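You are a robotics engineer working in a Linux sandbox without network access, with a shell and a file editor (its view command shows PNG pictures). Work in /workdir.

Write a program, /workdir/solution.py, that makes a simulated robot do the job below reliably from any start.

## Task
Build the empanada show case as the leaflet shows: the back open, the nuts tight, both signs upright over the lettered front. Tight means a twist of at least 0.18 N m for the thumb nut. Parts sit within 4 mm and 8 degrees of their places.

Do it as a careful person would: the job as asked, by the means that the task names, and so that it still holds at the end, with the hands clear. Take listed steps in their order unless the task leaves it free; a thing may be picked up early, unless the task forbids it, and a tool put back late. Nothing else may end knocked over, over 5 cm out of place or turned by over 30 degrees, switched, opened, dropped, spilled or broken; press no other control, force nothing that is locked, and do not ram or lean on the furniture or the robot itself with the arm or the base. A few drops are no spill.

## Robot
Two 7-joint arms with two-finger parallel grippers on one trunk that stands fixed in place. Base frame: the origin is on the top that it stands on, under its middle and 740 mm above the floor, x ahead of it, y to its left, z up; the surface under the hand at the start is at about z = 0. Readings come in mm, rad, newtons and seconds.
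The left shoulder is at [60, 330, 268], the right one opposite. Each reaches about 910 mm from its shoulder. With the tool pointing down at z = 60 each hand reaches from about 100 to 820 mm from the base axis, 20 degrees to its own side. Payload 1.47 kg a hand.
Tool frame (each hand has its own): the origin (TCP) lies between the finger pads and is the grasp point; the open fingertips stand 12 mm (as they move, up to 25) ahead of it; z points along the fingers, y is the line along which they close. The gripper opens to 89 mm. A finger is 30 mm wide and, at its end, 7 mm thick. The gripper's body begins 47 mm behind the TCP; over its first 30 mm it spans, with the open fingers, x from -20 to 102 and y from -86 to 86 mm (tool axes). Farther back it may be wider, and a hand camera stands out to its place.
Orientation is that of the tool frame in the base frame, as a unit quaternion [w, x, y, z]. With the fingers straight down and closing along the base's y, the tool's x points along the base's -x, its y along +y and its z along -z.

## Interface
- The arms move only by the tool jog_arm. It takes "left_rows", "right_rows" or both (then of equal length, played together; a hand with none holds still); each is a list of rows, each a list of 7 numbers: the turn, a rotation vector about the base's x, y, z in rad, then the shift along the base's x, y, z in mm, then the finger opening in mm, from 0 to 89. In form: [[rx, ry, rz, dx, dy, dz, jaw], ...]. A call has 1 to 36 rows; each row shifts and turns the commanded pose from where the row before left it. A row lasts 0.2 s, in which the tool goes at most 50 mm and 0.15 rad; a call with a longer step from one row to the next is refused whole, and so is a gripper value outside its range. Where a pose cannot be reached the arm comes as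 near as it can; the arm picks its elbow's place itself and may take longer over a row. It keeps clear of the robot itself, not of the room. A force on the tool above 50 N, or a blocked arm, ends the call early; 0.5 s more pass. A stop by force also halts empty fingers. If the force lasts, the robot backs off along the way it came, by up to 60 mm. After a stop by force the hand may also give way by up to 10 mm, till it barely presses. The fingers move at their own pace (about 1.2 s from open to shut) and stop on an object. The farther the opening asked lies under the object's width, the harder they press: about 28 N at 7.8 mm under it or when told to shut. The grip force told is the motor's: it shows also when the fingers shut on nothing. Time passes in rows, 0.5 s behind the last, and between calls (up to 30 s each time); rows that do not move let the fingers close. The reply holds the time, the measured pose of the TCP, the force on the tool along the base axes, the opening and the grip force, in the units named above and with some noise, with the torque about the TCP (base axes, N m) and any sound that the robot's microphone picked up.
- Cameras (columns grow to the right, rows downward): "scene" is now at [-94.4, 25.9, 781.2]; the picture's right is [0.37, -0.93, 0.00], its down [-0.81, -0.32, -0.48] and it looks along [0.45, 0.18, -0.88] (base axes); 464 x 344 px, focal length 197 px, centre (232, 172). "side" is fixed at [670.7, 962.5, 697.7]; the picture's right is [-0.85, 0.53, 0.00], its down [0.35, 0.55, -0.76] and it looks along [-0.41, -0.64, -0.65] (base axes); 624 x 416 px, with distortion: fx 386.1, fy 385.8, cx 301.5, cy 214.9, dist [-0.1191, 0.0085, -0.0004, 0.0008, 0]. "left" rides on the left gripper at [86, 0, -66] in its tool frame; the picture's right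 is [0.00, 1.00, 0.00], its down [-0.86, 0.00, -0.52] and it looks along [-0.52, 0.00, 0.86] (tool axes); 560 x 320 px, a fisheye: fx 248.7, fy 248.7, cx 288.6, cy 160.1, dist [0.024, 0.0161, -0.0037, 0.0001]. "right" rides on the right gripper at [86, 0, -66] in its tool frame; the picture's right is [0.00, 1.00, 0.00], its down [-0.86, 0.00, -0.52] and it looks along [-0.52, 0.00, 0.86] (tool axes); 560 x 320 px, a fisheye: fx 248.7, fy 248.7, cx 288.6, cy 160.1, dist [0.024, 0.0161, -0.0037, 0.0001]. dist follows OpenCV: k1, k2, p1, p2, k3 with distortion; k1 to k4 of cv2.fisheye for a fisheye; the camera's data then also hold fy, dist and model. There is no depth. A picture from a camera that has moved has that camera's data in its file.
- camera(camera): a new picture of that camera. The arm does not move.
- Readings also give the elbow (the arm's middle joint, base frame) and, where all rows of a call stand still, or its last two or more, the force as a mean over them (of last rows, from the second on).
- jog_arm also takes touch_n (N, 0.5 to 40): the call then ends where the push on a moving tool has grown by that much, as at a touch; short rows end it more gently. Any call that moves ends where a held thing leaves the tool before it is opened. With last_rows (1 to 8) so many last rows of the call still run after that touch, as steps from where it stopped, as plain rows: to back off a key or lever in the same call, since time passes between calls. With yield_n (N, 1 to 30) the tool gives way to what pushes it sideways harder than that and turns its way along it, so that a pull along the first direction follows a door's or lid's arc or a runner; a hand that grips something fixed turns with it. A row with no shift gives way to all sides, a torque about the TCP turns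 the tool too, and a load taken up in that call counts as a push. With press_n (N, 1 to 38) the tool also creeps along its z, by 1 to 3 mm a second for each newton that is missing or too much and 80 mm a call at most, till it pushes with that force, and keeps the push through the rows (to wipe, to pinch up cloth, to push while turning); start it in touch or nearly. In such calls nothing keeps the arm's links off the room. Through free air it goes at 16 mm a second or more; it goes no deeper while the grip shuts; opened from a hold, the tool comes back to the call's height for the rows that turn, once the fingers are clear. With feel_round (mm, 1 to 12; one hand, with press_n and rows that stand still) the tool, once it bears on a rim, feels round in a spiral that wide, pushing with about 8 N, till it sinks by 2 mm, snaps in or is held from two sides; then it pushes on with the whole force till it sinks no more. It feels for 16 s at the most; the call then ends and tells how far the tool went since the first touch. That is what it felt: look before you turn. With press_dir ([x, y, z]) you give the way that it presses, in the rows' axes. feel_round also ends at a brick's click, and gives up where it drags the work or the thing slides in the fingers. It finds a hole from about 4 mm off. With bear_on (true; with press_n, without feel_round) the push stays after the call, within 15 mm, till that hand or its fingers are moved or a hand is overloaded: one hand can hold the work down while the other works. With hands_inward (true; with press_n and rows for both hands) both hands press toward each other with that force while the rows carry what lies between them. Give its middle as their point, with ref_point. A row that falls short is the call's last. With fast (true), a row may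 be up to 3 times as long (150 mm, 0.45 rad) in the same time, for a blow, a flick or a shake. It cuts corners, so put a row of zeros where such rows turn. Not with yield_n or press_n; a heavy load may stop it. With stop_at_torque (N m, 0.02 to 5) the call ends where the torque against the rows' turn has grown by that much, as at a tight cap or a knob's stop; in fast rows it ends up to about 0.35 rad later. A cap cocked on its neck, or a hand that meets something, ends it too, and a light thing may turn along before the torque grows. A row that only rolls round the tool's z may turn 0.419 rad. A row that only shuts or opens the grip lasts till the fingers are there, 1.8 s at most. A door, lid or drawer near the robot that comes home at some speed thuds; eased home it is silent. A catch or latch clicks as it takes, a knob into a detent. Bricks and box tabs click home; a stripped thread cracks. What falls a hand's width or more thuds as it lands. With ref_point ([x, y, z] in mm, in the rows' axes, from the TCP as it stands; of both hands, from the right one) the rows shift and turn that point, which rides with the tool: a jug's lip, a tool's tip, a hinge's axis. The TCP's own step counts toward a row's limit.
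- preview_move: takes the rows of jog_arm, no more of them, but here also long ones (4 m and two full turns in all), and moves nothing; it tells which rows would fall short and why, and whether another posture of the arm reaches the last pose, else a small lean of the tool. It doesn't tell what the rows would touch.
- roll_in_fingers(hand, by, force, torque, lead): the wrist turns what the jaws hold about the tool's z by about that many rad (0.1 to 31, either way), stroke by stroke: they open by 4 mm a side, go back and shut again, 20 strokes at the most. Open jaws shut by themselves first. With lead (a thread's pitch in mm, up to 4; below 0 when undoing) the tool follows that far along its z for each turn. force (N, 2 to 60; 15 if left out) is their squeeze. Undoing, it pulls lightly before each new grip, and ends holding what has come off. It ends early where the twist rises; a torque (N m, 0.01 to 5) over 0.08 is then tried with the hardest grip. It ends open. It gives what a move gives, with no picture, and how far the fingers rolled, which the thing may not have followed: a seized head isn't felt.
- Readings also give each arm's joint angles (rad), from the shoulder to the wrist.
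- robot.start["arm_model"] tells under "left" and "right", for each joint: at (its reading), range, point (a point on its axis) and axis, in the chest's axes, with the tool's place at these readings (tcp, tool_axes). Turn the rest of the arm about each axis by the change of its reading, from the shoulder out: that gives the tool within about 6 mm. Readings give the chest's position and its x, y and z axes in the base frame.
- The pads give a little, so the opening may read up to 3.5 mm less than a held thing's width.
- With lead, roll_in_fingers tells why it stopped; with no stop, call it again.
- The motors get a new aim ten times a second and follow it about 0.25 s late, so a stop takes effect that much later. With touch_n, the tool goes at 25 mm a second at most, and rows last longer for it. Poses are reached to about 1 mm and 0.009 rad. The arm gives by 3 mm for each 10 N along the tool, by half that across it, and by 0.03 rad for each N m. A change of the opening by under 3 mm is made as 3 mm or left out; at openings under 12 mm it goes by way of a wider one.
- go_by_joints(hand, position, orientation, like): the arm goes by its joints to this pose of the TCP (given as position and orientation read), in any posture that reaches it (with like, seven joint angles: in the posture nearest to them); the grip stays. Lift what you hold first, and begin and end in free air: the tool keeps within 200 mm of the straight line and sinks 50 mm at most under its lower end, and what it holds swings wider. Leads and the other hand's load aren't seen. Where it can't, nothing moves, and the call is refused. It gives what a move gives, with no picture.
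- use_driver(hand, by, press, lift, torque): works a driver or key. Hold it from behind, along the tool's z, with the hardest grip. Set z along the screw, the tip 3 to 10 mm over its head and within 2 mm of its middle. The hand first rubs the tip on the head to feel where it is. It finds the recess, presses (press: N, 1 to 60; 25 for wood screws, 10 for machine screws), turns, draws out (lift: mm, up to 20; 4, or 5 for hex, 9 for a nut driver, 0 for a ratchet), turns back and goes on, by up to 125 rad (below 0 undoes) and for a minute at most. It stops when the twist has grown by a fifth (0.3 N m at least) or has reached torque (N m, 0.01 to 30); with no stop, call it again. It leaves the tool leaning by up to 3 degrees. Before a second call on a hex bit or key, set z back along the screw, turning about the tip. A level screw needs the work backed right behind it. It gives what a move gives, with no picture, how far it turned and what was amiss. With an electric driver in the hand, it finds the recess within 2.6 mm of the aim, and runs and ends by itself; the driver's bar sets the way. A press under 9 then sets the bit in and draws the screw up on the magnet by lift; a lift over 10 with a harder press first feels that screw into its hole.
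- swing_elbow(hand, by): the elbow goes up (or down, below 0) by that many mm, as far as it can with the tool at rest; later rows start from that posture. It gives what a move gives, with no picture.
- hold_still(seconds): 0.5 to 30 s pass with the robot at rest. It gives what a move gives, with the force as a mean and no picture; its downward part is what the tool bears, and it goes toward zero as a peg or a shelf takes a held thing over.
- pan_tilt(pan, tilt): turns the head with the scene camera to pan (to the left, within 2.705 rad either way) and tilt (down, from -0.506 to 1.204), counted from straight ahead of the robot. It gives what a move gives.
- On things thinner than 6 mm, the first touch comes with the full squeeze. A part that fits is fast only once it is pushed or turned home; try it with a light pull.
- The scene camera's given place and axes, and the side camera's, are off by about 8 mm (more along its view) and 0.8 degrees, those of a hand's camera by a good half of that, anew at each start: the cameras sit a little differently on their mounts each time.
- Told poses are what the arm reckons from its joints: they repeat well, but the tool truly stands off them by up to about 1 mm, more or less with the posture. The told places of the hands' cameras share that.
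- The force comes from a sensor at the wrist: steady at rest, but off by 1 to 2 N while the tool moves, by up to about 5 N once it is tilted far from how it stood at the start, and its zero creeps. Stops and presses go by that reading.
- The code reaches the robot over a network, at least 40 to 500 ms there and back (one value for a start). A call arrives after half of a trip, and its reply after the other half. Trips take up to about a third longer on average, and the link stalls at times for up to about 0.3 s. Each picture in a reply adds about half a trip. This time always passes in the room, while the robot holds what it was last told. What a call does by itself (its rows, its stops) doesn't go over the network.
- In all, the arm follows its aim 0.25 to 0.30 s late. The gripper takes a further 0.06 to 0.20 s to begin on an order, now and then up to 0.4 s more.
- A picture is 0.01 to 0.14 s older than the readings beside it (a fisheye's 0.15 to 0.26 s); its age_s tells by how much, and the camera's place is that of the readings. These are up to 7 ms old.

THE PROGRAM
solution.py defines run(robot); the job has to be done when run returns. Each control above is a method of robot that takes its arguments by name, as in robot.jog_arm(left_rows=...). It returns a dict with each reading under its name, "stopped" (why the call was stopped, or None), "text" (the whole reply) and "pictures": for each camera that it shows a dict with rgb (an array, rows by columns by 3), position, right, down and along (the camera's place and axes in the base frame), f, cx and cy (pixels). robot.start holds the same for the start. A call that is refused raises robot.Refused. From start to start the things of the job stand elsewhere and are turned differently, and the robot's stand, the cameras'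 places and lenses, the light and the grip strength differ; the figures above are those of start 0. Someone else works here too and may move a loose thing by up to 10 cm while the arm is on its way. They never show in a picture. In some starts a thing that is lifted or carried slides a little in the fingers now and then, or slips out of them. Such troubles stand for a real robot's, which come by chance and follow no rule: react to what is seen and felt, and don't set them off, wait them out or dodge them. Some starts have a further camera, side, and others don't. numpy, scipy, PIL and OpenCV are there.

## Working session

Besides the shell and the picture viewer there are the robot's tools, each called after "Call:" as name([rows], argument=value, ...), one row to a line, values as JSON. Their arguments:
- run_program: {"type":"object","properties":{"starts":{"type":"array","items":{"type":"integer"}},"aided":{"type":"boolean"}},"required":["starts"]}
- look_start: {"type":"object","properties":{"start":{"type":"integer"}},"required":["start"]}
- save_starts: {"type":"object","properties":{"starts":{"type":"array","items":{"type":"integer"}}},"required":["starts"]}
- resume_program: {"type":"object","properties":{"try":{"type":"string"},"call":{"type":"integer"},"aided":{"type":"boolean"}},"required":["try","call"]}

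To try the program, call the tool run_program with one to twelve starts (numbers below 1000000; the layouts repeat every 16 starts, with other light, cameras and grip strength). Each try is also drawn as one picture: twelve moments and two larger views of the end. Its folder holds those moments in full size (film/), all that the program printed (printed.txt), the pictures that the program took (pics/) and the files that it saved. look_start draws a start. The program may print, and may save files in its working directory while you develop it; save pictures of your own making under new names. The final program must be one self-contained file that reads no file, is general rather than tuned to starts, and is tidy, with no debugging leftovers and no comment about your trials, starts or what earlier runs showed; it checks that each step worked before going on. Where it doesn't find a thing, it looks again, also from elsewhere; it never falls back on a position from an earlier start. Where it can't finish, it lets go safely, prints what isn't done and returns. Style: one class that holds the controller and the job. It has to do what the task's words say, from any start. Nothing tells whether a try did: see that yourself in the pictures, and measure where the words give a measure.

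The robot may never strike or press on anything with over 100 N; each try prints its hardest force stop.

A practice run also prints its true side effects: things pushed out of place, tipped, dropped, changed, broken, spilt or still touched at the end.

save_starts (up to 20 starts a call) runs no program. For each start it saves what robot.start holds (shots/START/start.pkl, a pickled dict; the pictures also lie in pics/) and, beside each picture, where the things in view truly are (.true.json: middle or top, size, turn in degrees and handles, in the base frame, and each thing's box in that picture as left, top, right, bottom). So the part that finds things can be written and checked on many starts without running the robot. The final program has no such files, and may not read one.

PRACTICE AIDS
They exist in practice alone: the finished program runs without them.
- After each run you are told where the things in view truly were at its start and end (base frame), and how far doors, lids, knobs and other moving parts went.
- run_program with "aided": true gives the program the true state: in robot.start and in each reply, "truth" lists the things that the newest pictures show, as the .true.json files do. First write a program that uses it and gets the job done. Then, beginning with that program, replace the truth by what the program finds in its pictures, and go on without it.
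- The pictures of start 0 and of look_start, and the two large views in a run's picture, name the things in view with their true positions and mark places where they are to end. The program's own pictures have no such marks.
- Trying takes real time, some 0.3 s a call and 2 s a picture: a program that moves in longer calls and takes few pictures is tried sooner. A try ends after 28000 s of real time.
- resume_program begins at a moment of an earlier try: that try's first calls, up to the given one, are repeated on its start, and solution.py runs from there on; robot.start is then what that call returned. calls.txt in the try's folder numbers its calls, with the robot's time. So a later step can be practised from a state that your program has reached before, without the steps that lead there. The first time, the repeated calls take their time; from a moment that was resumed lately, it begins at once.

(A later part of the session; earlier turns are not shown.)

View /workdir/v/a.png

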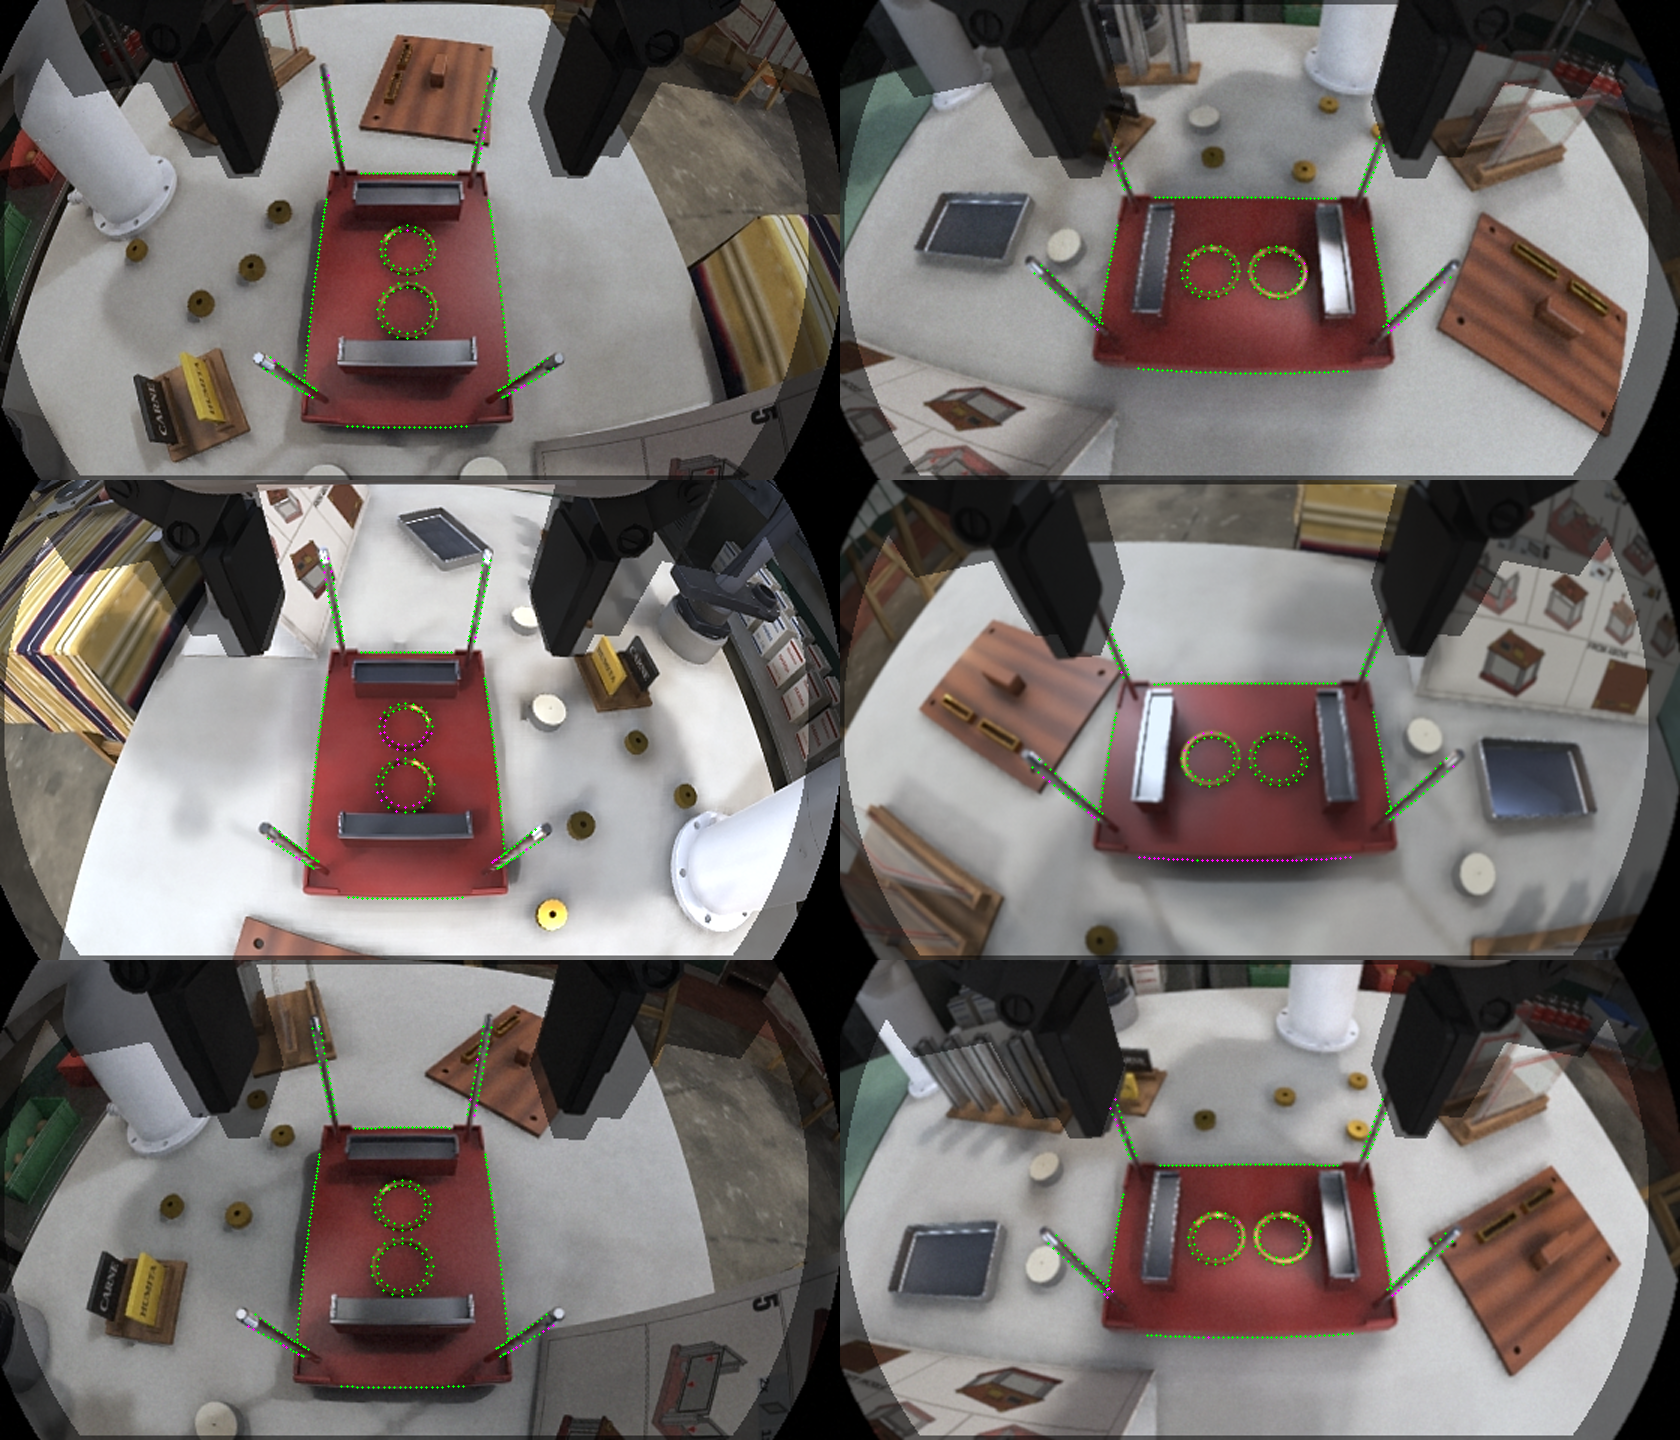

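```bash
cd /workdir && ls && cat src/a_head.py
```

```text
cal.pkl
cal0.pkl
cal0.py
cal1.py
cam.py
data.py
eng.py
ex1.py
ex2.py
geo.py
lg.sh
lib.py
mont.py
off.py
ph.py
pics
runs
shots
show.py
solution.py
src
start0
t.py
v
"""Builds the empanada show case.

Things are found in the pictures of a hand camera: roughly by colour and shape on
a plan of the table, then exactly by fitting their edges. Lengths are in mm and
angles in degrees. Poses are 4 x 4 matrices in the robot's base frame. A thing's
own frame lies in the middle of its underside, with x along its length; the case
has its lettered front towards its -y.
"""
import itertools
from types import SimpleNamespace

import cv2
import numpy as np
from numpy.linalg import inv, norm
from scipy.spatial.transform import Rotation

# Half length, half width and height.
SIZE = {
    'base': (120, 80, 27), 'roof': (120, 80, 6), 'tray': (75, 42.5, 20),
    'tea light': (19, 19, 16), 'nut': (13, 13, 13), 'post': (12, 12, 120),
    'long pane': (94.5, 2, 118), 'short pane': (54.5, 2, 118),
    'black sign': (28, 3, 44), 'yellow sign': (28, 3, 44),
    'post rack': (113.5, 20, 8), 'pane rack': (109, 56, 8), 'sign rack': (39, 39.5, 8),
}
ROUND = ('tea light', 'nut')
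RACKS = {
    'pane rack': [('long pane', 0, 45), ('short pane', 45, 0), ('short pane', -45, -45)],
    'post rack': [('post', x, 0) for x in (-90, -30, 30, 90)],
    'sign rack': [('yellow sign', 0, 24), ('black sign', 0, -24)],
}
RODS = [(102, -62), (102, 62), (-102, 62), (-102, -62)]
RINGS = (-28, 28)
HOLDERS = {'black sign': (-42, -52), 'yellow sign': (42, -52)}
DECK, LEDGE, EAVES, ROD_TOP = 27, 53, 147, 167  # heights of the case

# Colour contrasts that mark an edge; ANY takes every change of colour.
RED, WARM, YELLOW, BLACK, ANY = (1, -.5, -.5), (1, 0, -1), (.3, .7, -1), (-.5, -.5, 0), (0, 0, 0)

DOWN = np.diag([-1.0, 1.0, -1.0, 1.0])  # the tool with its fingers straight down
CELL = 2.0  # grain of the plan of the table


def pose(x=0, y=0, z=0, roll=0, pitch=0, yaw=0):
    """A shift and a turn, the latter given as a rotation vector."""
    matrix = np.eye(4)
    matrix[:3, :3] = cv2.Rodrigues(np.radians([float(roll), pitch, yaw]))[0]
    matrix[:3, 3] = x, y, z
    return matrix


def at(frame, points):
    return np.asarray(points, float) @ frame[:3, :3].T + frame[:3, 3]


def heading(frame):
    return np.degrees(np.arctan2(frame[1, 0], frame[0, 0]))


def apart(a, b):
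    """Distance of two poses in plan."""
    return norm(a[:2, 3] - b[:2, 3])


def ramp(value, zero, one):
    return np.clip((value - zero) / (one - zero), 0, 1)


def fingertip(opening):
    """How far the fingertips stand ahead of the TCP."""
    return np.interp(opening, (0, 26, 38, 60, 89), (24.7, 25.2, 24.2, 21.0, 12.2))


def block(low, high, step):
    """Points that fill a box."""
    axes = [np.linspace(a, b, int(np.ceil((b - a) / step)) + 1) for a, b in zip(low, high)]
    return np.stack(np.meshgrid(*axes), -1).reshape(-1, len(axes))


# An edge is a row of point, direction and contrast, with the thing on its left.

def line(a, b, count, contrast=ANY):
    a, b = np.array(a, float), np.array(b, float)
    share = (np.arange(count)[:, None] + 0.5) / count
    return np.hstack([a + share * (b - a), np.tile([*(b - a) / norm(b - a), *contrast], (count, 1))])


def circle(x, y, z, radius, count, contrast=ANY):
    angle = np.linspace(0, 2 * np.pi, count, endpoint=False)
    c, s, o = np.cos(angle), np.sin(angle), np.zeros(count)
    return np.c_[x + radius * c, y + radius * s, z + o, -s, c, o, np.tile(contrast, (count, 1))]


def rounded(edges, radius, eye):
    """The outline, seen from the eye, of edges that are rounded by a radius."""
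    outward = np.cross(edges[:, 3:6], eye - edges[:, :3])
    return np.c_[edges[:, :3] + radius * outward / norm(outward, axis=1)[:, None], edges[:, 3:]]


def tube(axis, radius, eye):
    return rounded(np.vstack([axis, axis * [1, 1, 1, -1, -1, -1, 1, 1, 1]]), radius, eye)


def rim(half_x, half_y, top, inset, step, contrast=ANY, foot=None, eye=None, x=0, y=0):
    """The sides of a rectangle; with a foot, those that face the eye are taken down there."""
    sides = []
    for normal, out, half in (((1, 0), half_x, half_y), ((0, 1), half_y, half_x),
                              ((-1, 0), half_x, half_y), ((0, -1), half_y, half_x)):
        middle = np.array([x + out * normal[0], y + out * normal[1], top], float)
        if foot is not None and (eye - middle)[:2] @ normal > 0:
            middle[2] = foot
        along = np.array([-normal[1], normal[0], 0]) * max(half - inset, 0.5)
        sides.append(line(middle - along, middle + along, max(2, int(2 * norm(along) / step)), contrast))
    return np.vstack(sides)


def flanks(half_x, half_y, low, high, count, eye, contrast=ANY):
    """The two upright edges that bound a box as seen from the eye."""
    corners = np.array(list(itertools.product((-half_x, half_x), (-half_y, half_y))))
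    sight = (corners - eye[:2]) @ [1, 1j]
    bearing = np.angle(sight / -(eye[0] + 1j * eye[1]))
    left, right = corners[bearing.argmax()], corners[bearing.argmin()]
    return np.vstack([line((*left, high), (*left, low), count, contrast),
                      line((*right, low), (*right, high), count, contrast)])


def outline(kind, eye):
    """The edges of a thing that show from an eye, both in the thing's frame."""
    if kind == 'bare base':
        return np.vstack([outline('base', eye)]
                         + [tube(line((x, y, 60), (x, y, 160), 16), 2.8, eye) for x, y in RODS]
                         + [tube(circle(x, 0, 30, 21.9, 20, YELLOW), 2.2, eye) for x in RINGS])
    if kind == 'rod':
        return np.vstack([tube(line((0, 0, -11), (0, 0, -2), 8), 2.9, eye), circle(0, 0, 0, 2.5, 12)])
    half_x, half_y, height = SIZE[kind]
    if kind == 'base':
        return rounded(rim(half_x - 2.8, half_y - 2.8, height - 2.8, 28, 4, RED, 3.8, eye), 2.8, eye)
    if kind == 'roof':
        return np.vstack([rounded(rim(half_x - 1, half_y - 1, height - 1, 4, 5, WARM, 1, eye), 1, eye)]
                         + [circle(x, y, height, 4.2, 8) for x, y in RODS]
                         + [rim(28.9, 3.5, 17, 1.5, 3, BLACK, x=x, y=y) for x, y in HOLDERS.values()])
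    if kind in RACKS:
        return rim(half_x, half_y, height, 4, 4, WARM, 0, eye)
    if kind == 'tray':
        return rounded(rim(half_x - 1, half_y - 1, height - 1, 10, 3), 1, eye)
    if kind in ROUND:
        foot = circle(0, 0, 0, half_x, 40)
        facing = ((eye - foot[:, :3]) * foot[:, :3])[:, :2].sum(1) > 0
        hole = [circle(0, 0, height, 3, 16)] if kind == 'nut' else []
        return np.vstack([circle(0, 0, height, half_x - 0.3, 40), foot[facing][::2], *hole])
    if kind == 'post':
        quarter = np.vstack([line((11.7, -11, height), (11.7, -4, height), 4),
                             line((11.7, 4, height), (11.7, 11, height), 4),
                             line((11, -3.2, height), (8, -3.2, height), 2),
                             line((8, 3.2, height), (11, 3.2, height), 2),
                             line((6.8, -2.5, height), (6.8, 2.5, height), 2),
                             line((3.7, 2.8, height), (3.7, -2.8, height), 3)])
        turns = [pose(yaw=yaw) for yaw in (0, 90, 180, 270)]
        return np.vstack([np.c_[at(t, quarter[:, :3]), at(t, quarter[:, 3:6]), quarter[:, 6:]] for t in turns]
                         + [flanks(11.8, 11.8, 4, height - 4, 16, eye)])
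    if kind.endswith('pane'):
        x = half_x - 13.6
        return tube(np.vstack([line((-x, 0, 30), (-x, 0, 98), 16, RED), line((x, 0, 30), (x, 0, 98), 16, RED),
                               line((6 - x, 0, 105), (x - 6, 0, 105), 24, RED)]), 2.2, eye)
    return np.vstack([rim(half_x - 0.3, half_y - 0.3, height, 1, 2.5),
                      flanks(half_x - 0.2, half_y - 0.2, 14, height - 2, 12, eye)])


def stencil(kind):
    """How a thing looks from above: rows of (tint, height, weight, points in plan)."""
    half_x, half_y, height = SIZE[kind]
    margin = 8 if kind in ROUND else 14
    points = block((-half_x - margin, -half_y - margin), (half_x + margin, half_y + margin), CELL / 2)
    if kind in ROUND:
        beyond = norm(points, axis=1) - half_x
    else:
        beyond = (abs(points) - [half_x, half_y]).max(1)
    inside, around = points[beyond < -1], points[(beyond > 3) & (beyond < margin)]
    if kind == 'tea light':
        return [('ring', height, 0.8, points[abs(beyond) < 1]), ('cream', height, 0.4, inside),
                ('cream', height, -0.4, around), ('warm', height, -1, inside), ('dark', height, -0.5, inside)]
    if kind == 'nut':
        return [('ring', height, 0.5, points[abs(beyond) < 1]), ('yellow', height, 0.6, inside),
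                ('warm', height, -0.8, around)]
    tint = {'base': 'red', 'tray': 'dark'}.get(kind, 'wood')
    rows = [(tint, height, 1, inside), (tint, height, -1, around)]
    if kind == 'roof':
        front = block((-74, -59), (74, -45), CELL / 2)
        rows += [('yellow', 17, 0.3, front), ('yellow', 17, -0.3, -front)]
    return rows
```

```bash
cd /workdir && cat src/b_see.py && cat off.py data.py t.py
```

```text
    # ---------------------------------------------------------------- pictures

    def develop(self, picture, tool, opening):
        """Turns a picture into a view: white balanced, with the fingers masked out."""
        axes = Rotation.from_matrix(np.array([picture[k] for k in ('right', 'down', 'along')], float).T)
        view = SimpleNamespace(arm=self.arm, told=pose(*picture['position']), tool=tool, lens=picture, tints=None)
        view.told[:3, :3] = axes.as_matrix()
        rgb = picture['rgb'].astype(np.float32)
        rows, columns = np.indices(rgb.shape[:2])
        view.free = (np.hypot(columns - picture['cx'], rows - picture['cy']) < 1.08 * picture['f']).astype(np.uint8)
        view.free[:3] = view.free[-3:] = view.free[:, :3] = view.free[:, -3:] = 0
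        tip, gap = fingertip(opening) + 1, opening / 2 - 1
        for side in (1, -1):
            for depths, thickness in (((tip - 16, tip), 10), ((tip - 45, tip - 10), 18), ((-60, tip - 38), 46)):
                self.hide(view, at(tool, block((-17, gap, depths[0]), (17, gap + thickness, depths[1]), 9) * [1, side, 1]))
        if self.arm.white is None:
            pixels = rgb[view.free > 0][::7]
            level = pixels.max(1)
            self.arm.white = np.median(pixels[(level > np.median(level)) & (pixels.min(1) > 0.65 * level)], 0)
        view.rgb = rgb * (160 / self.arm.white).astype(np.float32)
        return view

    def hide(self, view, points):
        hull = cv2.convexHull(np.round(self.project(view, points)).astype(np.int32))
        cv2.fillConvexPoly(view.free, hull, 0)

    @staticmethod
    def project(view, points, camera=None):
        camera = view.told @ view.arm.mount if camera is None else camera
        local = (points - camera[:3, 3]) @ camera[:3, :3]
        radius = np.hypot(local[..., 0], local[..., 1]) + 1e-9
        angle, lens = np.arctan2(radius, local[..., 2]), view.lens
        scale = angle * np.polyval([*lens['dist'][::-1], 1], angle ** 2) / radius
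        return local[..., :2] * scale[..., None] * [lens['f'], lens['fy']] + [lens['cx'], lens['cy']]

    @staticmethod
    def sample(image, pixels):
        return cv2.remap(image, pixels.astype(np.float32), None, cv2.INTER_LINEAR)

    @staticmethod
    def tints(view):
        """How much each pixel looks like each of the things' colours, from 0 to 1."""
        if view.tints is None:
            r, g, b = np.log(cv2.GaussianBlur(view.rgb, (0, 0), 0.7) + 10).transpose(2, 0, 1)
            warm, hue, light = ramp(r - b, 0.14, 0.34), r - 2 * g + b, np.exp(g) / 170
            red, yellow = ramp(hue, 0.4, 0.6), ramp(r - b, 0.08, 0.25) * ramp(hue, -0.08, -0.25)
            view.tints = {'warm': warm, 'red': red, 'yellow': yellow, 'wood': warm * (1 - red) * (1 - yellow),
                          'dark': (1 - warm) * ramp(light, 0.75, 0.5), 'cream': ramp(g - b, 0, 0.05), 'ring': g}
        return view.tints

    # ---------------------------------------------------------------- finding things roughly

    def chart(self, views, tint, plan, height):
        """A tint on a level plane, averaged over the views that show each spot."""
        points = np.dstack([plan, np.full(plan.shape[:2], height)])
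        total, weight = 0, 0.05
        for view in views:
            pixels = self.project(view, points)
            value = self.sample(self.tints(view)[tint], pixels)
            if tint == 'ring':  # the edges' strength and doubled direction
                slope = cv2.Sobel(value, -1, 1, 0) + 1j * cv2.Sobel(value, -1, 0, 1)
                value = slope ** 2 / (abs(slope) ** 2 + 0.02)
            sight = view.told[:3, 3] - points
            seen = self.sample(view.free, pixels) * (sight[..., 2] / norm(sight, axis=2)) ** 2
            total, weight = total + seen * value, weight + seen
        return total / weight

    def spot(self, kind, views, plan, taken, count=1, floor=0):
        """The best places for a kind of thing on the plan, as (score, pose), outside the taken things."""
        rows = [(self.chart(views, tint, plan, floor + height), weight, points)
                for tint, height, weight, points in stencil(kind)]
        size = int(max(norm(points, axis=1).max() for _, _, points in rows) / CELL) + 2
        yaws = [0] if kind in ROUND else np.arange(0, 360 if kind == 'roof' else 180, 3)
        best, best_yaw = np.full(plan.shape[:2], -1.0), np.zeros(plan.shape[:2])
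        for yaw in yaws:
            score = 0
            for chart, weight, points in rows:
                turned = points @ [1, 1j] * np.exp(1j * np.radians(yaw)) / CELL
                cells = np.round([turned.imag, turned.real]).astype(int) + size
                values = turned ** 2 / abs(turned) ** 2 if np.iscomplexobj(chart) else np.ones(len(points))
                for part in (np.real, np.imag) if np.iscomplexobj(chart) else (np.real,):
                    kernel = np.zeros((2 * size + 1,) * 2, np.float32)
                    np.add.at(kernel, tuple(cells), part(values) * weight / len(points))
                    score = score + cv2.filter2D(part(chart).astype(np.float32), -1, kernel,
                                                 borderType=cv2.BORDER_CONSTANT)
            best_yaw[score > best], best = yaw, np.maximum(best, score)
        found, taken = [], list(taken)
        while len(found) < count:
            for other, where in taken:
                local = (plan - where[:2, 3]) @ where[:2, :2]
                best[(abs(local) < np.add(SIZE[other][:2], 0.6 * SIZE[kind][1])).all(2)] = -1
            cell = np.unravel_index(best.argmax(), best.shape)
            found.append((best[cell], pose(*plan[cell], floor, yaw=best_yaw[cell])))
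            taken = [(kind, found[-1][1])]
        return found

    # ---------------------------------------------------------------- fitting edges

    def probe(self, view, kind, where, reach):
        """The edges of a thing in a view, with the contrast found along each one's normal."""
        edges = outline(kind, at(inv(where), (view.told @ view.arm.mount)[:3, 3]))
        points = at(where, edges[:, :3])
        pixels = self.project(view, points)
        along = self.project(view, at(where, edges[:, :3] + 0.3 * edges[:, 3:6])) - pixels
        along /= norm(along, axis=1)[:, None] + 1e-9
        normal = along[:, ::-1] * [1, -1]
        steps = np.arange(-2 * reach - 2, 2 * reach + 3) / 2
        path = pixels[:, None] + steps[:, None] * normal[:, None]
        colour = sum(self.sample(view.rgb, path + k * along[:, None]) for k in (-1, 0, 1)) / 3
        slope = (colour[:, 4:] + colour[:, 3:-1] - colour[:, 1:-3] - colour[:, :-4]) / 3
        contrast = np.where(edges[:, 6:].any(1)[:, None], np.einsum('ijk,ik->ij', slope, edges[:, 6:]),
                            norm(slope, axis=2) / 1.7) * self.sample(view.free, path[:, 2:-2])
        seen = self.sample(view.free, pixels[None])[0] > 0
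        return SimpleNamespace(view=view, points=points[seen], pixels=pixels[seen], normal=normal[seen],
                               contrast=contrast[seen], steps=steps[2:-2])

    @staticmethod
    def peaks(probe):
        """For each edge, the offset in pixels to the clearest contrast near it, and whether there is one."""
        value, steps = probe.contrast, probe.steps
        crest = (value[:, 1:-1] >= value[:, :-2]) & (value[:, 1:-1] >= value[:, 2:])
        index = (value[:, 1:-1] * crest * np.exp(-0.6 * (steps[1:-1] / steps[-1]) ** 2)).argmax(1) + 1
        before, top, after = (value[np.arange(len(value)), index + k] for k in (-1, 0, 1))
        offset = steps[index] + 0.25 * np.clip((before - after) / np.minimum(before - 2 * top + after, -1e-6), -1, 1)
        return offset, (top >= np.maximum(before, after)) & (top > 3)

    def slopes(self, probe, moves):
        """How far each edge shifts along its normal, in pixels, under each of some small moves."""
        return np.array([((self.project(probe.view, at(move, probe.points)) - probe.pixels) * probe.normal).sum(1)
                         for move in moves]).T

    @staticmethod
    def solve(slopes, offsets, stiffness, drift):
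        """A least-squares step that gives little weight to stray edges; stiffness holds back the drift."""
        step = np.zeros(slopes.shape[1])
        for spread in (1.5, 0.8, 0.5, 0.5):
            weighted = slopes.T / (1 + ((offsets - slopes @ step) / spread) ** 2)
            step = np.linalg.solve(weighted @ slopes + np.diag(stiffness), weighted @ offsets - stiffness * drift)
        return step

    def fit(self, kind, guess, views, doubt, frame=None):
        """Refines a pose that may be off by doubt (x, y, z, roll, pitch, yaw in the frame's axes).

        Returns the pose and the share of the visible edges that the pictures bear out.
        """
        frame = guess if frame is None else frame
        free = np.flatnonzero(doubt)
        axes, doubt, change = np.eye(6)[free], np.array(doubt, float)[free], np.zeros(len(free))
        moves = [frame @ pose(*axis / 10) @ inv(frame) for axis in axes]
        for search in (1, 0.25, 0, 0, 0):
            where = frame @ pose(*change @ axes) @ inv(frame) @ guess
            probes = [self.probe(view, kind, where, 40 if search else 2) for view in views]
            if sum(len(probe.points) for probe in probes) < 12:
                return guess, 0.0
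            slopes = 10 * np.vstack([self.slopes(probe, moves) for probe in probes])
            if search:
                pixels = search * doubt * np.percentile(abs(slopes), 90, axis=0)
                counts = np.clip(np.ceil(pixels / 0.8), 1, 11).astype(int)
                trials = block(-counts, counts, 1) * search * doubt / counts
                value = np.vstack([probe.contrast for probe in probes]).clip(0)
                value = cv2.GaussianBlur(value / (value + 10), (21, 1), max(0.5, (pixels / counts).max()))
                cells = np.clip(2 * trials @ slopes.T + 80.5, 0, 160).astype(int)
                score = value[np.arange(len(value)), cells].mean(1)
                change += trials[(score - 0.01 * norm((change + trials) / doubt, axis=1)).argmax()]
            else:
                offsets, found = map(np.concatenate, zip(*map(self.peaks, probes)))
                change += self.solve(slopes[found], offsets[found], 1 / doubt ** 2, change)
        return frame @ pose(*change @ axes) @ inv(frame) @ guess, np.mean(found & (abs(offsets) < 1))

    def align_camera(self, views, base):
        """Finds how the hand's camera sits on its mount from views all round the base; returns the base's pose."""
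        small = [pose(*axis / 10) for axis in np.eye(6)]
        drift = np.zeros(9 + 3 * len(views))
        stiffness = np.r_[np.full(9, 0.01), np.full(3 * len(views), 10.0)]
        wobble = drift[9:].reshape(-1, 3)  # the arm stands a little differently in each view
        for reach in (9, 7, 5, 3, 2, 2, 2):
            rows, offsets = [], []
            for k, view in enumerate(views):
                probe = self.probe(view, 'bare base', pose(*wobble[k]) @ base, reach)
                offset, found = self.peaks(probe)
                camera = view.told @ self.arm.mount
                row = np.zeros((len(offset), len(drift)))
                row[:, :6] = self.slopes(probe, [camera @ inv(move) @ inv(camera) for move in small])
                row[:, 6:9] = self.slopes(probe, [base @ small[i] @ inv(base) for i in (0, 1, 5)])
                row[:, 9 + 3 * k:12 + 3 * k] = self.slopes(probe, small[:3])
                rows.append(10 * row[found])
                offsets.append(offset[found])
            step = self.solve(np.vstack(rows), np.concatenate(offsets), stiffness, drift)
            drift += step
            self.arm.mount = self.arm.mount @ pose(*step[:6])
            base = base @ pose(step[6], step[7], yaw=step[8])
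        return base
import sys,time; sys.path.insert(0,'/workdir')
exec(open('/workdir/src/a_head.py').read()+'\nclass V:\n'+open('/workdir/src/b_see.py').read())
from data import *
from eng import save
np.set_printoptions(precision=2,suppress=True,linewidth=220)
def mk(): s=V(); s.arm=SimpleNamespace(mount=np.eye(4),white=None); return s
def dv(s,p):
    T=pose(*p['tool'][0]); T[:3,:3]=p['tool'][1]; return s.develop(p,T,p['width'])
def six(T): return np.r_[T[:3,3],np.degrees(Rotation.from_matrix(T[:3,:3]).as_rotvec())]
def xyw(T): return np.r_[T[:2,3],heading(T)]
def draw(s,v,items,sc=2,crop=None):
    im=cv2.resize(np.clip(v.rgb*(0.55+0.55*v.free[...,None]),0,255).astype(np.uint8),None,fx=sc,fy=sc,interpolation=cv2.INTER_CUBIC)
    for kind,T in items:
        p=s.probe(v,kind,T,2)
        if not len(p.points): continue
        o,f=s.peaks(p)
        for u,oo,ff in zip(p.pixels,o,f): cv2.circle(im,tuple(int(round(a)) for a in (u+.5)*sc-.5),1,(0,255,0) if ff and abs(oo)<1 else (255,0,255),-1)
    if crop:
        c=((p.pixels.mean(0)+.5)*sc).astype(int); im=cv2.getRectSubPix(im,(crop,crop),tuple(map(float,c)))
    return im[::-1,::-1]
import glob,json,pickle,re,numpy as np
DIRS=sorted(glob.glob('runs/012_start*')+glob.glob('runs/013_start*'),key=lambda d:int(d.split('start')[1])%16)
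def truth(n):
    T={}
    for f in glob.glob(f'/workdir/shots/{n%16}/pics/*.true.json'):
        for t in json.load(open(f))['things']: T[(t['name'],*t['centre'])]=t
    out={}
    for t in T.values(): out.setdefault(t['name'],[]).append((*t['centre'][:2],t['yaw']))
    return out
def pics(d,pat): return [pickle.load(open(f,'rb')) for f in sorted(glob.glob(f'{d}/{pat}.pkl'))]
from off import *
ims=[]; out={}
for d in DIRS:
    n=int(d.split('start')[1]); T=truth(n); s=mk(); t0=time.time()
    S=[dv(s,p) for p in pics(d,'sl[102]')][::1]; C=[dv(s,p) for p in pics(d,'cl?')]
    plan=np.dstack(np.meshgrid(np.arange(0,640,CELL),np.arange(-360,720,CELL)))
    sc,b=s.spot('base',S,plan,[])[0]; b=b@pose(yaw=180) if b[1,0]>0 else b
    b1=s.align_camera(C+S[1:2],b); q=s.fit('bare base',b1,C,(1,1,0,0,0,1))[1]
    print(n,round(sc,2),xyw(b)-T['show case base'][0],xyw(b1)-T['show case base'][0],round(q,2),six(s.arm.mount),round(time.time()-t0,1),end=' | ')
    out[d]=(s.arm.mount,b1)
    if len(ims)<6: ims.append(draw(s,C[len(ims)%4],[('bare base',b1)],1.5))
    s=mk(); C=[dv(s,p) for p in pics(d,'cr?')]; b2=s.align_camera(C,b); print(xyw(b2)-xyw(b1),six(s.arm.mount))
pickle.dump(out,open('cal.pkl','wb')); save('v/a.png',ims,2)
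```

```bash
cd /workdir && cat lib.py ph.py ex2.py
```

```text
import numpy as np, cv2, pickle, time
from scipy.spatial.transform import Rotation as Rot
np.set_printoptions(precision=2,suppress=True,linewidth=200)
DOWN=np.diag([-1.,1,-1])
def Rz(d): return Rot.from_euler('z',d,degrees=True).as_matrix()
def Ry(d): return Rot.from_euler('y',d,degrees=True).as_matrix()
def Rx(d): return Rot.from_euler('x',d,degrees=True).as_matrix()
CAMP=np.array([86.,0,-66]); CAMA=np.array([-0.5185,0,0.8551])
class Arm:
    def __init__(s,m,chest):
        s.at=np.array(m['at']); s.pt=np.array(m['point'])+chest; s.ax=np.array(m['axis'],float); s.ax/=np.linalg.norm(s.ax,axis=1)[:,None]
        s.tcp=np.array(m['tcp'])+chest; s.R=np.array(m['tool_axes']).T; s.rng=np.array(m['range'])
    def fk(s,q):
        R=np.eye(3); t=np.zeros(3); P=[];A=[]
        for i in range(7):
            P.append(R@s.pt[i]+t); A.append(R@s.ax[i])
            Q=Rot.from_rotvec(s.ax[i]*(q[i]-s.at[i])).as_matrix()
            t=t+R@(s.pt[i]-Q@s.pt[i]); R=R@Q
        return R@s.tcp+t,R@s.R,np.array(P),np.array(A)
    def ik(s,p,R,j3=0):
        az=np.arctan2(p[1]-s.pt[0][1],p[0]-s.pt[0][0])
        q=np.array([az*s.ax[0][2],0,j3,1.8,0,1.4,0]); free=[0,1,3,4,5,6]
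        for it in range(80):
            t,Q,P,A=s.fk(q)
            e=np.r_[(p-t)/300,Rot.from_matrix(R@Q.T).as_rotvec()]
            if it==0: q[6]+=np.arctan2((R@Q.T)[1,0],(R@Q.T)[0,0])*A[6][2]; continue
            if np.linalg.norm(e)<1e-5: break
            J=np.vstack([np.cross(A,t-P).T/300,A.T])[:,free]
            d=np.linalg.solve(J.T@J+1e-4*np.eye(6),J.T@e); q[free]+=d*min(1,0.4/np.abs(d).max())
        q[6]=(q[6]+np.pi)%(2*np.pi)-np.pi
        return q,np.linalg.norm(e)<1e-3 and (q>s.rng[:,0]).all() and (q<s.rng[:,1]).all()
class Bot:
    def __init__(s,robot):
        s.r=robot; s.last=dict(robot.start); s.jaw={h:min(89,robot.start[h+'_width']) for h in('left','right')}
        s.cmd={h:s.pose(h) for h in('left','right')}
        s.arm={h:Arm(robot.start['arm_model'][h],np.array(robot.start['chest position'])) for h in('left','right')}
    def pose(s,h):
        q=s.last[h+'_orientation']
        return np.array(s.last[h+'_position'],float),Rot.from_quat([q[1],q[2],q[3],q[0]]).as_matrix()
    def up(s,r):
        s.last.update(r)
        extra=[l for l in r['text'].split('\n') if not l.startswith(('left_','right_','chest','time','head','left joints','right joints'))]
        if extra: print('   TEXT',extra)
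        return r
    def rep(s,h,tag=''):
        r=s.last; p,R=s.cmd[h]; p1,R1=s.pose(h)
        print(tag,r['time'],h[0],p.round(1),'err',(p1-p).round(1),np.degrees(Rot.from_matrix(R1@R.T).as_rotvec()),'F',r[h+'_ft_force'],'w',r[h+'_width'],np.array(r[h+'_joint angles']))
    def move(s,h,p=None,R=None,jaw=None,v=45,w=0.14,quiet=False,still=0,**kw):
        p0,R0=s.cmd[h]
        p=p0 if p is None else np.array(p,float); R=R0 if R is None else R
        if jaw is not None: s.jaw[h]=jaw
        d=p-p0; rv=Rot.from_matrix(R@R0.T).as_rotvec()
        n=int(max(1,np.ceil(np.linalg.norm(d)/v),np.ceil(np.linalg.norm(rv)/w)))
        rows=[[*map(float,rv/n),*map(float,d/n),float(s.jaw[h])]]*n+[[0,0,0,0,0,0,float(s.jaw[h])]]*still
        s.cmd[h]=(p,R)
        while rows:
            r=s.up(s.r.jog_arm(**{h+'_rows':rows[:36]},**kw)); rows=rows[36:]
            if r['stopped'] or 'out of reach' in r['text']: print('STOPPED',r['stopped']); s.rep(h); s.cmd[h]=s.pose(h); return False
        if not quiet: s.rep(h)
        return True
    def go(s,h,p,yaw,tilt=0,j3=0):
        R=Rz(yaw)@Ry(-tilt)@DOWN; p=np.array(p,float)
        q,ok=s.arm[h].ik(p,R,j3)
        x=Rot.from_matrix(R).as_quat()
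        try: s.up(s.r.go_by_joints(hand=h,position=p.tolist(),orientation=[float(x[3]),*map(float,x[:3])],like=q.tolist()))
        except s.r.Refused as e:
            print('REFUSED',h,p,yaw,tilt,q,ok,e); return False
        s.cmd[h]=(p,R); s.rep(h,'go%s'%('' if ok else '!'))
        dq=np.array(s.last[h+'_joint angles'])-q
        if abs(dq).max()>0.03: print('    dq',dq)
        return True
    def look(s,h,target,dist,yaw=0,tilt=0,name=None):
        R=Rz(yaw)@Ry(-tilt)@DOWN
        c=np.array(target,float)-dist*(R@CAMA)
        if s.go(h,c-R@CAMP,yaw,tilt): return s.snap(h,name)
    def snap(s,h,name=None):
        r=s.up(s.r.hold_still(seconds=0.5))
        t=s.pose(h)
        r=s.r.camera(camera=h); p=r['pictures'][h]; p['tool']=t; p['joints']=s.last[h+'_joint angles']; p['hand']=h; p['cmd']=s.cmd[h]; p['width']=s.last[h+'_width']
        if name:
            cv2.imwrite(name+'.png',p['rgb'][:,:,::-1]); pickle.dump(p,open(name+'.pkl','wb'))
        return p

def O(yaw,tilt=0): return Rz(yaw)@Ry(-tilt)@DOWN
def Wp(b,x,y,z): return Rz(b[2])@np.array([x,y,z],float)+[b[0],b[1],0]
def down(b,h,z,n=3,v=3,**kw):
    p=b.cmd[h][0].copy(); p[2]=z; ok=b.move(h,p,v=v,touch_n=n,**kw); return ok
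def up(b,h,z,v=30):
    p=b.cmd[h][0].copy(); p[2]=z; return b.move(h,p,v=v)
def grip(b,h,w):
    b.move(h,jaw=w); print('   grip',b.last[h+'_width'],b.last[h+'_gripper_force'])
def weigh(b,h):
    r=b.up(b.r.hold_still(seconds=0.6)); print('   F',r[h+'_ft_force'],'T',r[h+'_torque'],'w',r[h+'_width'],r[h+'_position'])
def begin(robot):
    s=pickle.load(open('/workdir/shots/0/start.pkl','rb')) if 'arm_model' not in robot.start else robot.start
    st=dict(s); st.update(robot.start)
    class P:
        start=st; Refused=robot.Refused
        def __getattr__(_,k): return getattr(robot,k)
    return Bot(P())
B=(400.05,195.9,-93.2)
def settle(b,h,n=2,tol=0.35):
    p,R=b.cmd[h]
    for _ in range(n):
        p1,R1=b.pose(h); e=p-p1; rv=Rot.from_matrix(R@R1.T).as_rotvec()
        if np.linalg.norm(e[:2])<tol and np.linalg.norm(rv)<0.002: break
        b.move(h,b.cmd[h][0]+e*[1,1,0],Rot.from_rotvec(rv).as_matrix()@b.cmd[h][1],quiet=True)
        p1,R1=b.pose(h); print('    settle',(p1-p),np.degrees(Rot.from_matrix(R1@R.T).as_rotvec()))
def post(b,h,k,j,sx,sy,ry,py,off=(0,0)):
    P=(146.96,-125.75,-79.6)
    b.jaw[h]=50
    p=Wp(P,(j-1.5)*60,0,200)
    b.move(h,b.cmd[h][0]*[1,1,0]+[0,0,320],quiet=True)
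    b.go(h,p*[1,1,0]+[0,0,320],P[2]+ry); up(b,h,165); b.snap(h,f'post_pre{k}'); down(b,h,122); grip(b,h,10); b.snap(h,f'post_grip{k}')
    up(b,h,170,v=8); up(b,h,320); b.snap(h,f'post_held{k}')
    b.go(h,Wp(B,102*sx+off[0],62*sy+off[1],320),B[2]+py); up(b,h,290); settle(b,h); b.snap(h,f'post_over{k}'); 
    if not down(b,h,270,v=2):
        b.snap(h,f'post_stuck{k}')
        r=b.up(b.r.jog_arm(**{h+'_rows':[[0,0,0,0,0,0,10]]*3},press_n=8,feel_round=4)); b.rep(h); b.cmd[h]=b.pose(h)
    weigh(b,h)
    down(b,h,200,n=6,v=5); weigh(b,h); down(b,h,135,n=6,v=5); weigh(b,h); b.snap(h,f'post_in{k}'); grip(b,h,45); up(b,h,230); b.snap(h,f'post_done{k}')
def feel(b,h,n=8,r=3):
    b.up(b.r.jog_arm(**{h+'_rows':[[0,0,0,0,0,0,float(b.jaw[h])]]*3},press_n=n,feel_round=r)); b.rep(h); b.cmd[h]=b.pose(h)
def post2(b,h,k,j,sx,sy,ry,py,off=(0,0),P=(146.96,-125.75,-79.6),B=B):
    b.jaw[h]=50
    p=Wp(P,(j-1.5)*60,0,200)
    b.go(h,p*[1,1,0]+[0,0,320],P[2]+ry); up(b,h,165); b.snap(h,f'post_pre{k}'); down(b,h,122,v=5); grip(b,h,10); b.snap(h,f'post_grip{k}')
    up(b,h,170,v=8); up(b,h,320); b.snap(h,f'post_held{k}')
    b.go(h,Wp(B,102*sx+off[0],62*sy+off[1],320),B[2]+py); up(b,h,290); b.snap(h,f'post_over{k}'); 
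    if not down(b,h,270,v=2):
        b.snap(h,f'post_stuck{k}'); feel(b,h,8,4)
    weigh(b,h)
    down(b,h,165,n=6,v=5); weigh(b,h)
    b.move(h,Wp(B,101.3*sx,61.3*sy,160),v=2); weigh(b,h)
    down(b,h,135,n=6,v=3); weigh(b,h)
    if b.pose(h)[0][2]>144: feel(b,h)
    b.snap(h,f'post_in{k}'); grip(b,h,45); up(b,h,330)
def pane(b,k,p,yaw,x,y,dy,off=0):
    h='left'; b.jaw[h]=30
    b.go(h,(*p,330),yaw); up(b,h,170); b.snap(h,f'pane_pre{k}'); down(b,h,121,v=5); grip(b,h,0); b.snap(h,f'pane_grip{k}')
    up(b,h,150,v=6); up(b,h,330); weigh(b,h); b.snap(h,f'pane_held{k}')
    b.go(h,(330,150,330),-180); b.look('right',(330,150,270),230,-270,40,f'pane_show{k}a'); b.go(h,(330,150,330),-360); b.snap('right',f'pane_show{k}b'); b.go('right',(330,-400,380),-180)
    b.go(h,Wp(B,x,y,330),B[2]+dy); up(b,h,270); b.snap(h,f'pane_over{k}')
    if not down(b,h,250,v=2):
        b.snap(h,f'pane_stuck{k}'); feel(b,h,6,3)
    weigh(b,h); down(b,h,132,n=6,v=5); weigh(b,h); b.snap(h,f'pane_in{k}'); grip(b,h,25); up(b,h,330)
def pane2(b,k,p,yaw,x,y,dy,half):
    h='left'; b.jaw[h]=30
    b.go(h,(*p,330),yaw); up(b,h,170); down(b,h,121,v=5); grip(b,h,0)
    up(b,h,150,v=6); up(b,h,330); b.snap(h,f'pane_held{k}')
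    b.go(h,Wp(B,x,y,330),B[2]+dy)
    R0=O(B[2]+dy); ax=R0[:,0]; a=np.degrees(6/(2*half))
    def at(s,z,tilt,**kw):
        R=Rot.from_rotvec(np.radians(tilt)*np.cross([0,0,1],ax)).as_matrix()@R0
        corner=Wp(B,x,y,z)+ax*(half+s)
        return b.move(h,corner-R@[half,0,113],R,**kw)
    at(-2,153,a,v=30); weigh(b,h); b.snap(h,f'pane_over{k}')
    at(-2,142.5,a,v=2,touch_n=2); weigh(b,h); b.snap(h,f'pane_corner{k}')
    for s in (-1,0,1,2,3):
        at(s,142.5,a,quiet=True); weigh(b,h)
    at(1.2,142.5,a); weigh(b,h)
    at(1.2,140,0,v=1.5,touch_n=2); weigh(b,h); at(0.5,120,0,v=3,touch_n=3); weigh(b,h); at(0,20,0,v=5,touch_n=5); weigh(b,h)
    b.snap(h,f'pane_in{k}'); grip(b,h,25); up(b,h,330)
def roll(b,h,**kw):
    r=b.up(b.r.roll_in_fingers(hand=h,**kw)); b.cmd[h]=b.pose(h); b.jaw[h]=r[h+'_width']; b.rep(h,'roll'); print({k:v for k,v in r.items() if not k.startswith(('left_','right_','chest','head','text'))}); return r
def run(robot):
    b=begin(robot); T=[t for t in robot.start['truth']['things'] if t['name']=='show case base'] if isinstance(robot.start['truth'],dict) else [t for t in robot.start['truth'] if t['name']=='show case base']
    B=(T[0]['centre'][0],T[0]['centre'][1],T[0]['yaw']) if T else (390,200,-90)
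    import io,contextlib; pickle.dump({k:v for k,v in robot.start.items() if k!='pictures'},open('start.pkl','wb'))
    with contextlib.redirect_stdout(open('log.txt','w')):
        b.go('right',(300,-500,380),-180)
        for k,(p,yaw,t) in enumerate((((400,560,370),-180,-12),((400,300,370),-180,-12),((380,0,370),-180,-12),((300,200,370),-90,-12),((300,400,370),-270,-12))):
            if b.go('left',p,yaw,t): b.snap('left',f'sl{k}')
        for k,y in enumerate((-180,-90,0,-270)):
            b.look('left',Wp(B,0,0,90),260,B[2]+y,0,f'cl{k}')
        b.go('left',(100,750,380),-90)
        for k,(p,yaw,t) in enumerate((((380,-200,370),-180,-12),((280,0,370),-90,-12))):
            if b.go('right',p,yaw,t): b.snap('right',f'sr{k}')
        for k,y in enumerate((-180,-90,0,90)):
            b.look('right',Wp(B,0,0,90),260,B[2]+y,0,f'cr{k}')
```

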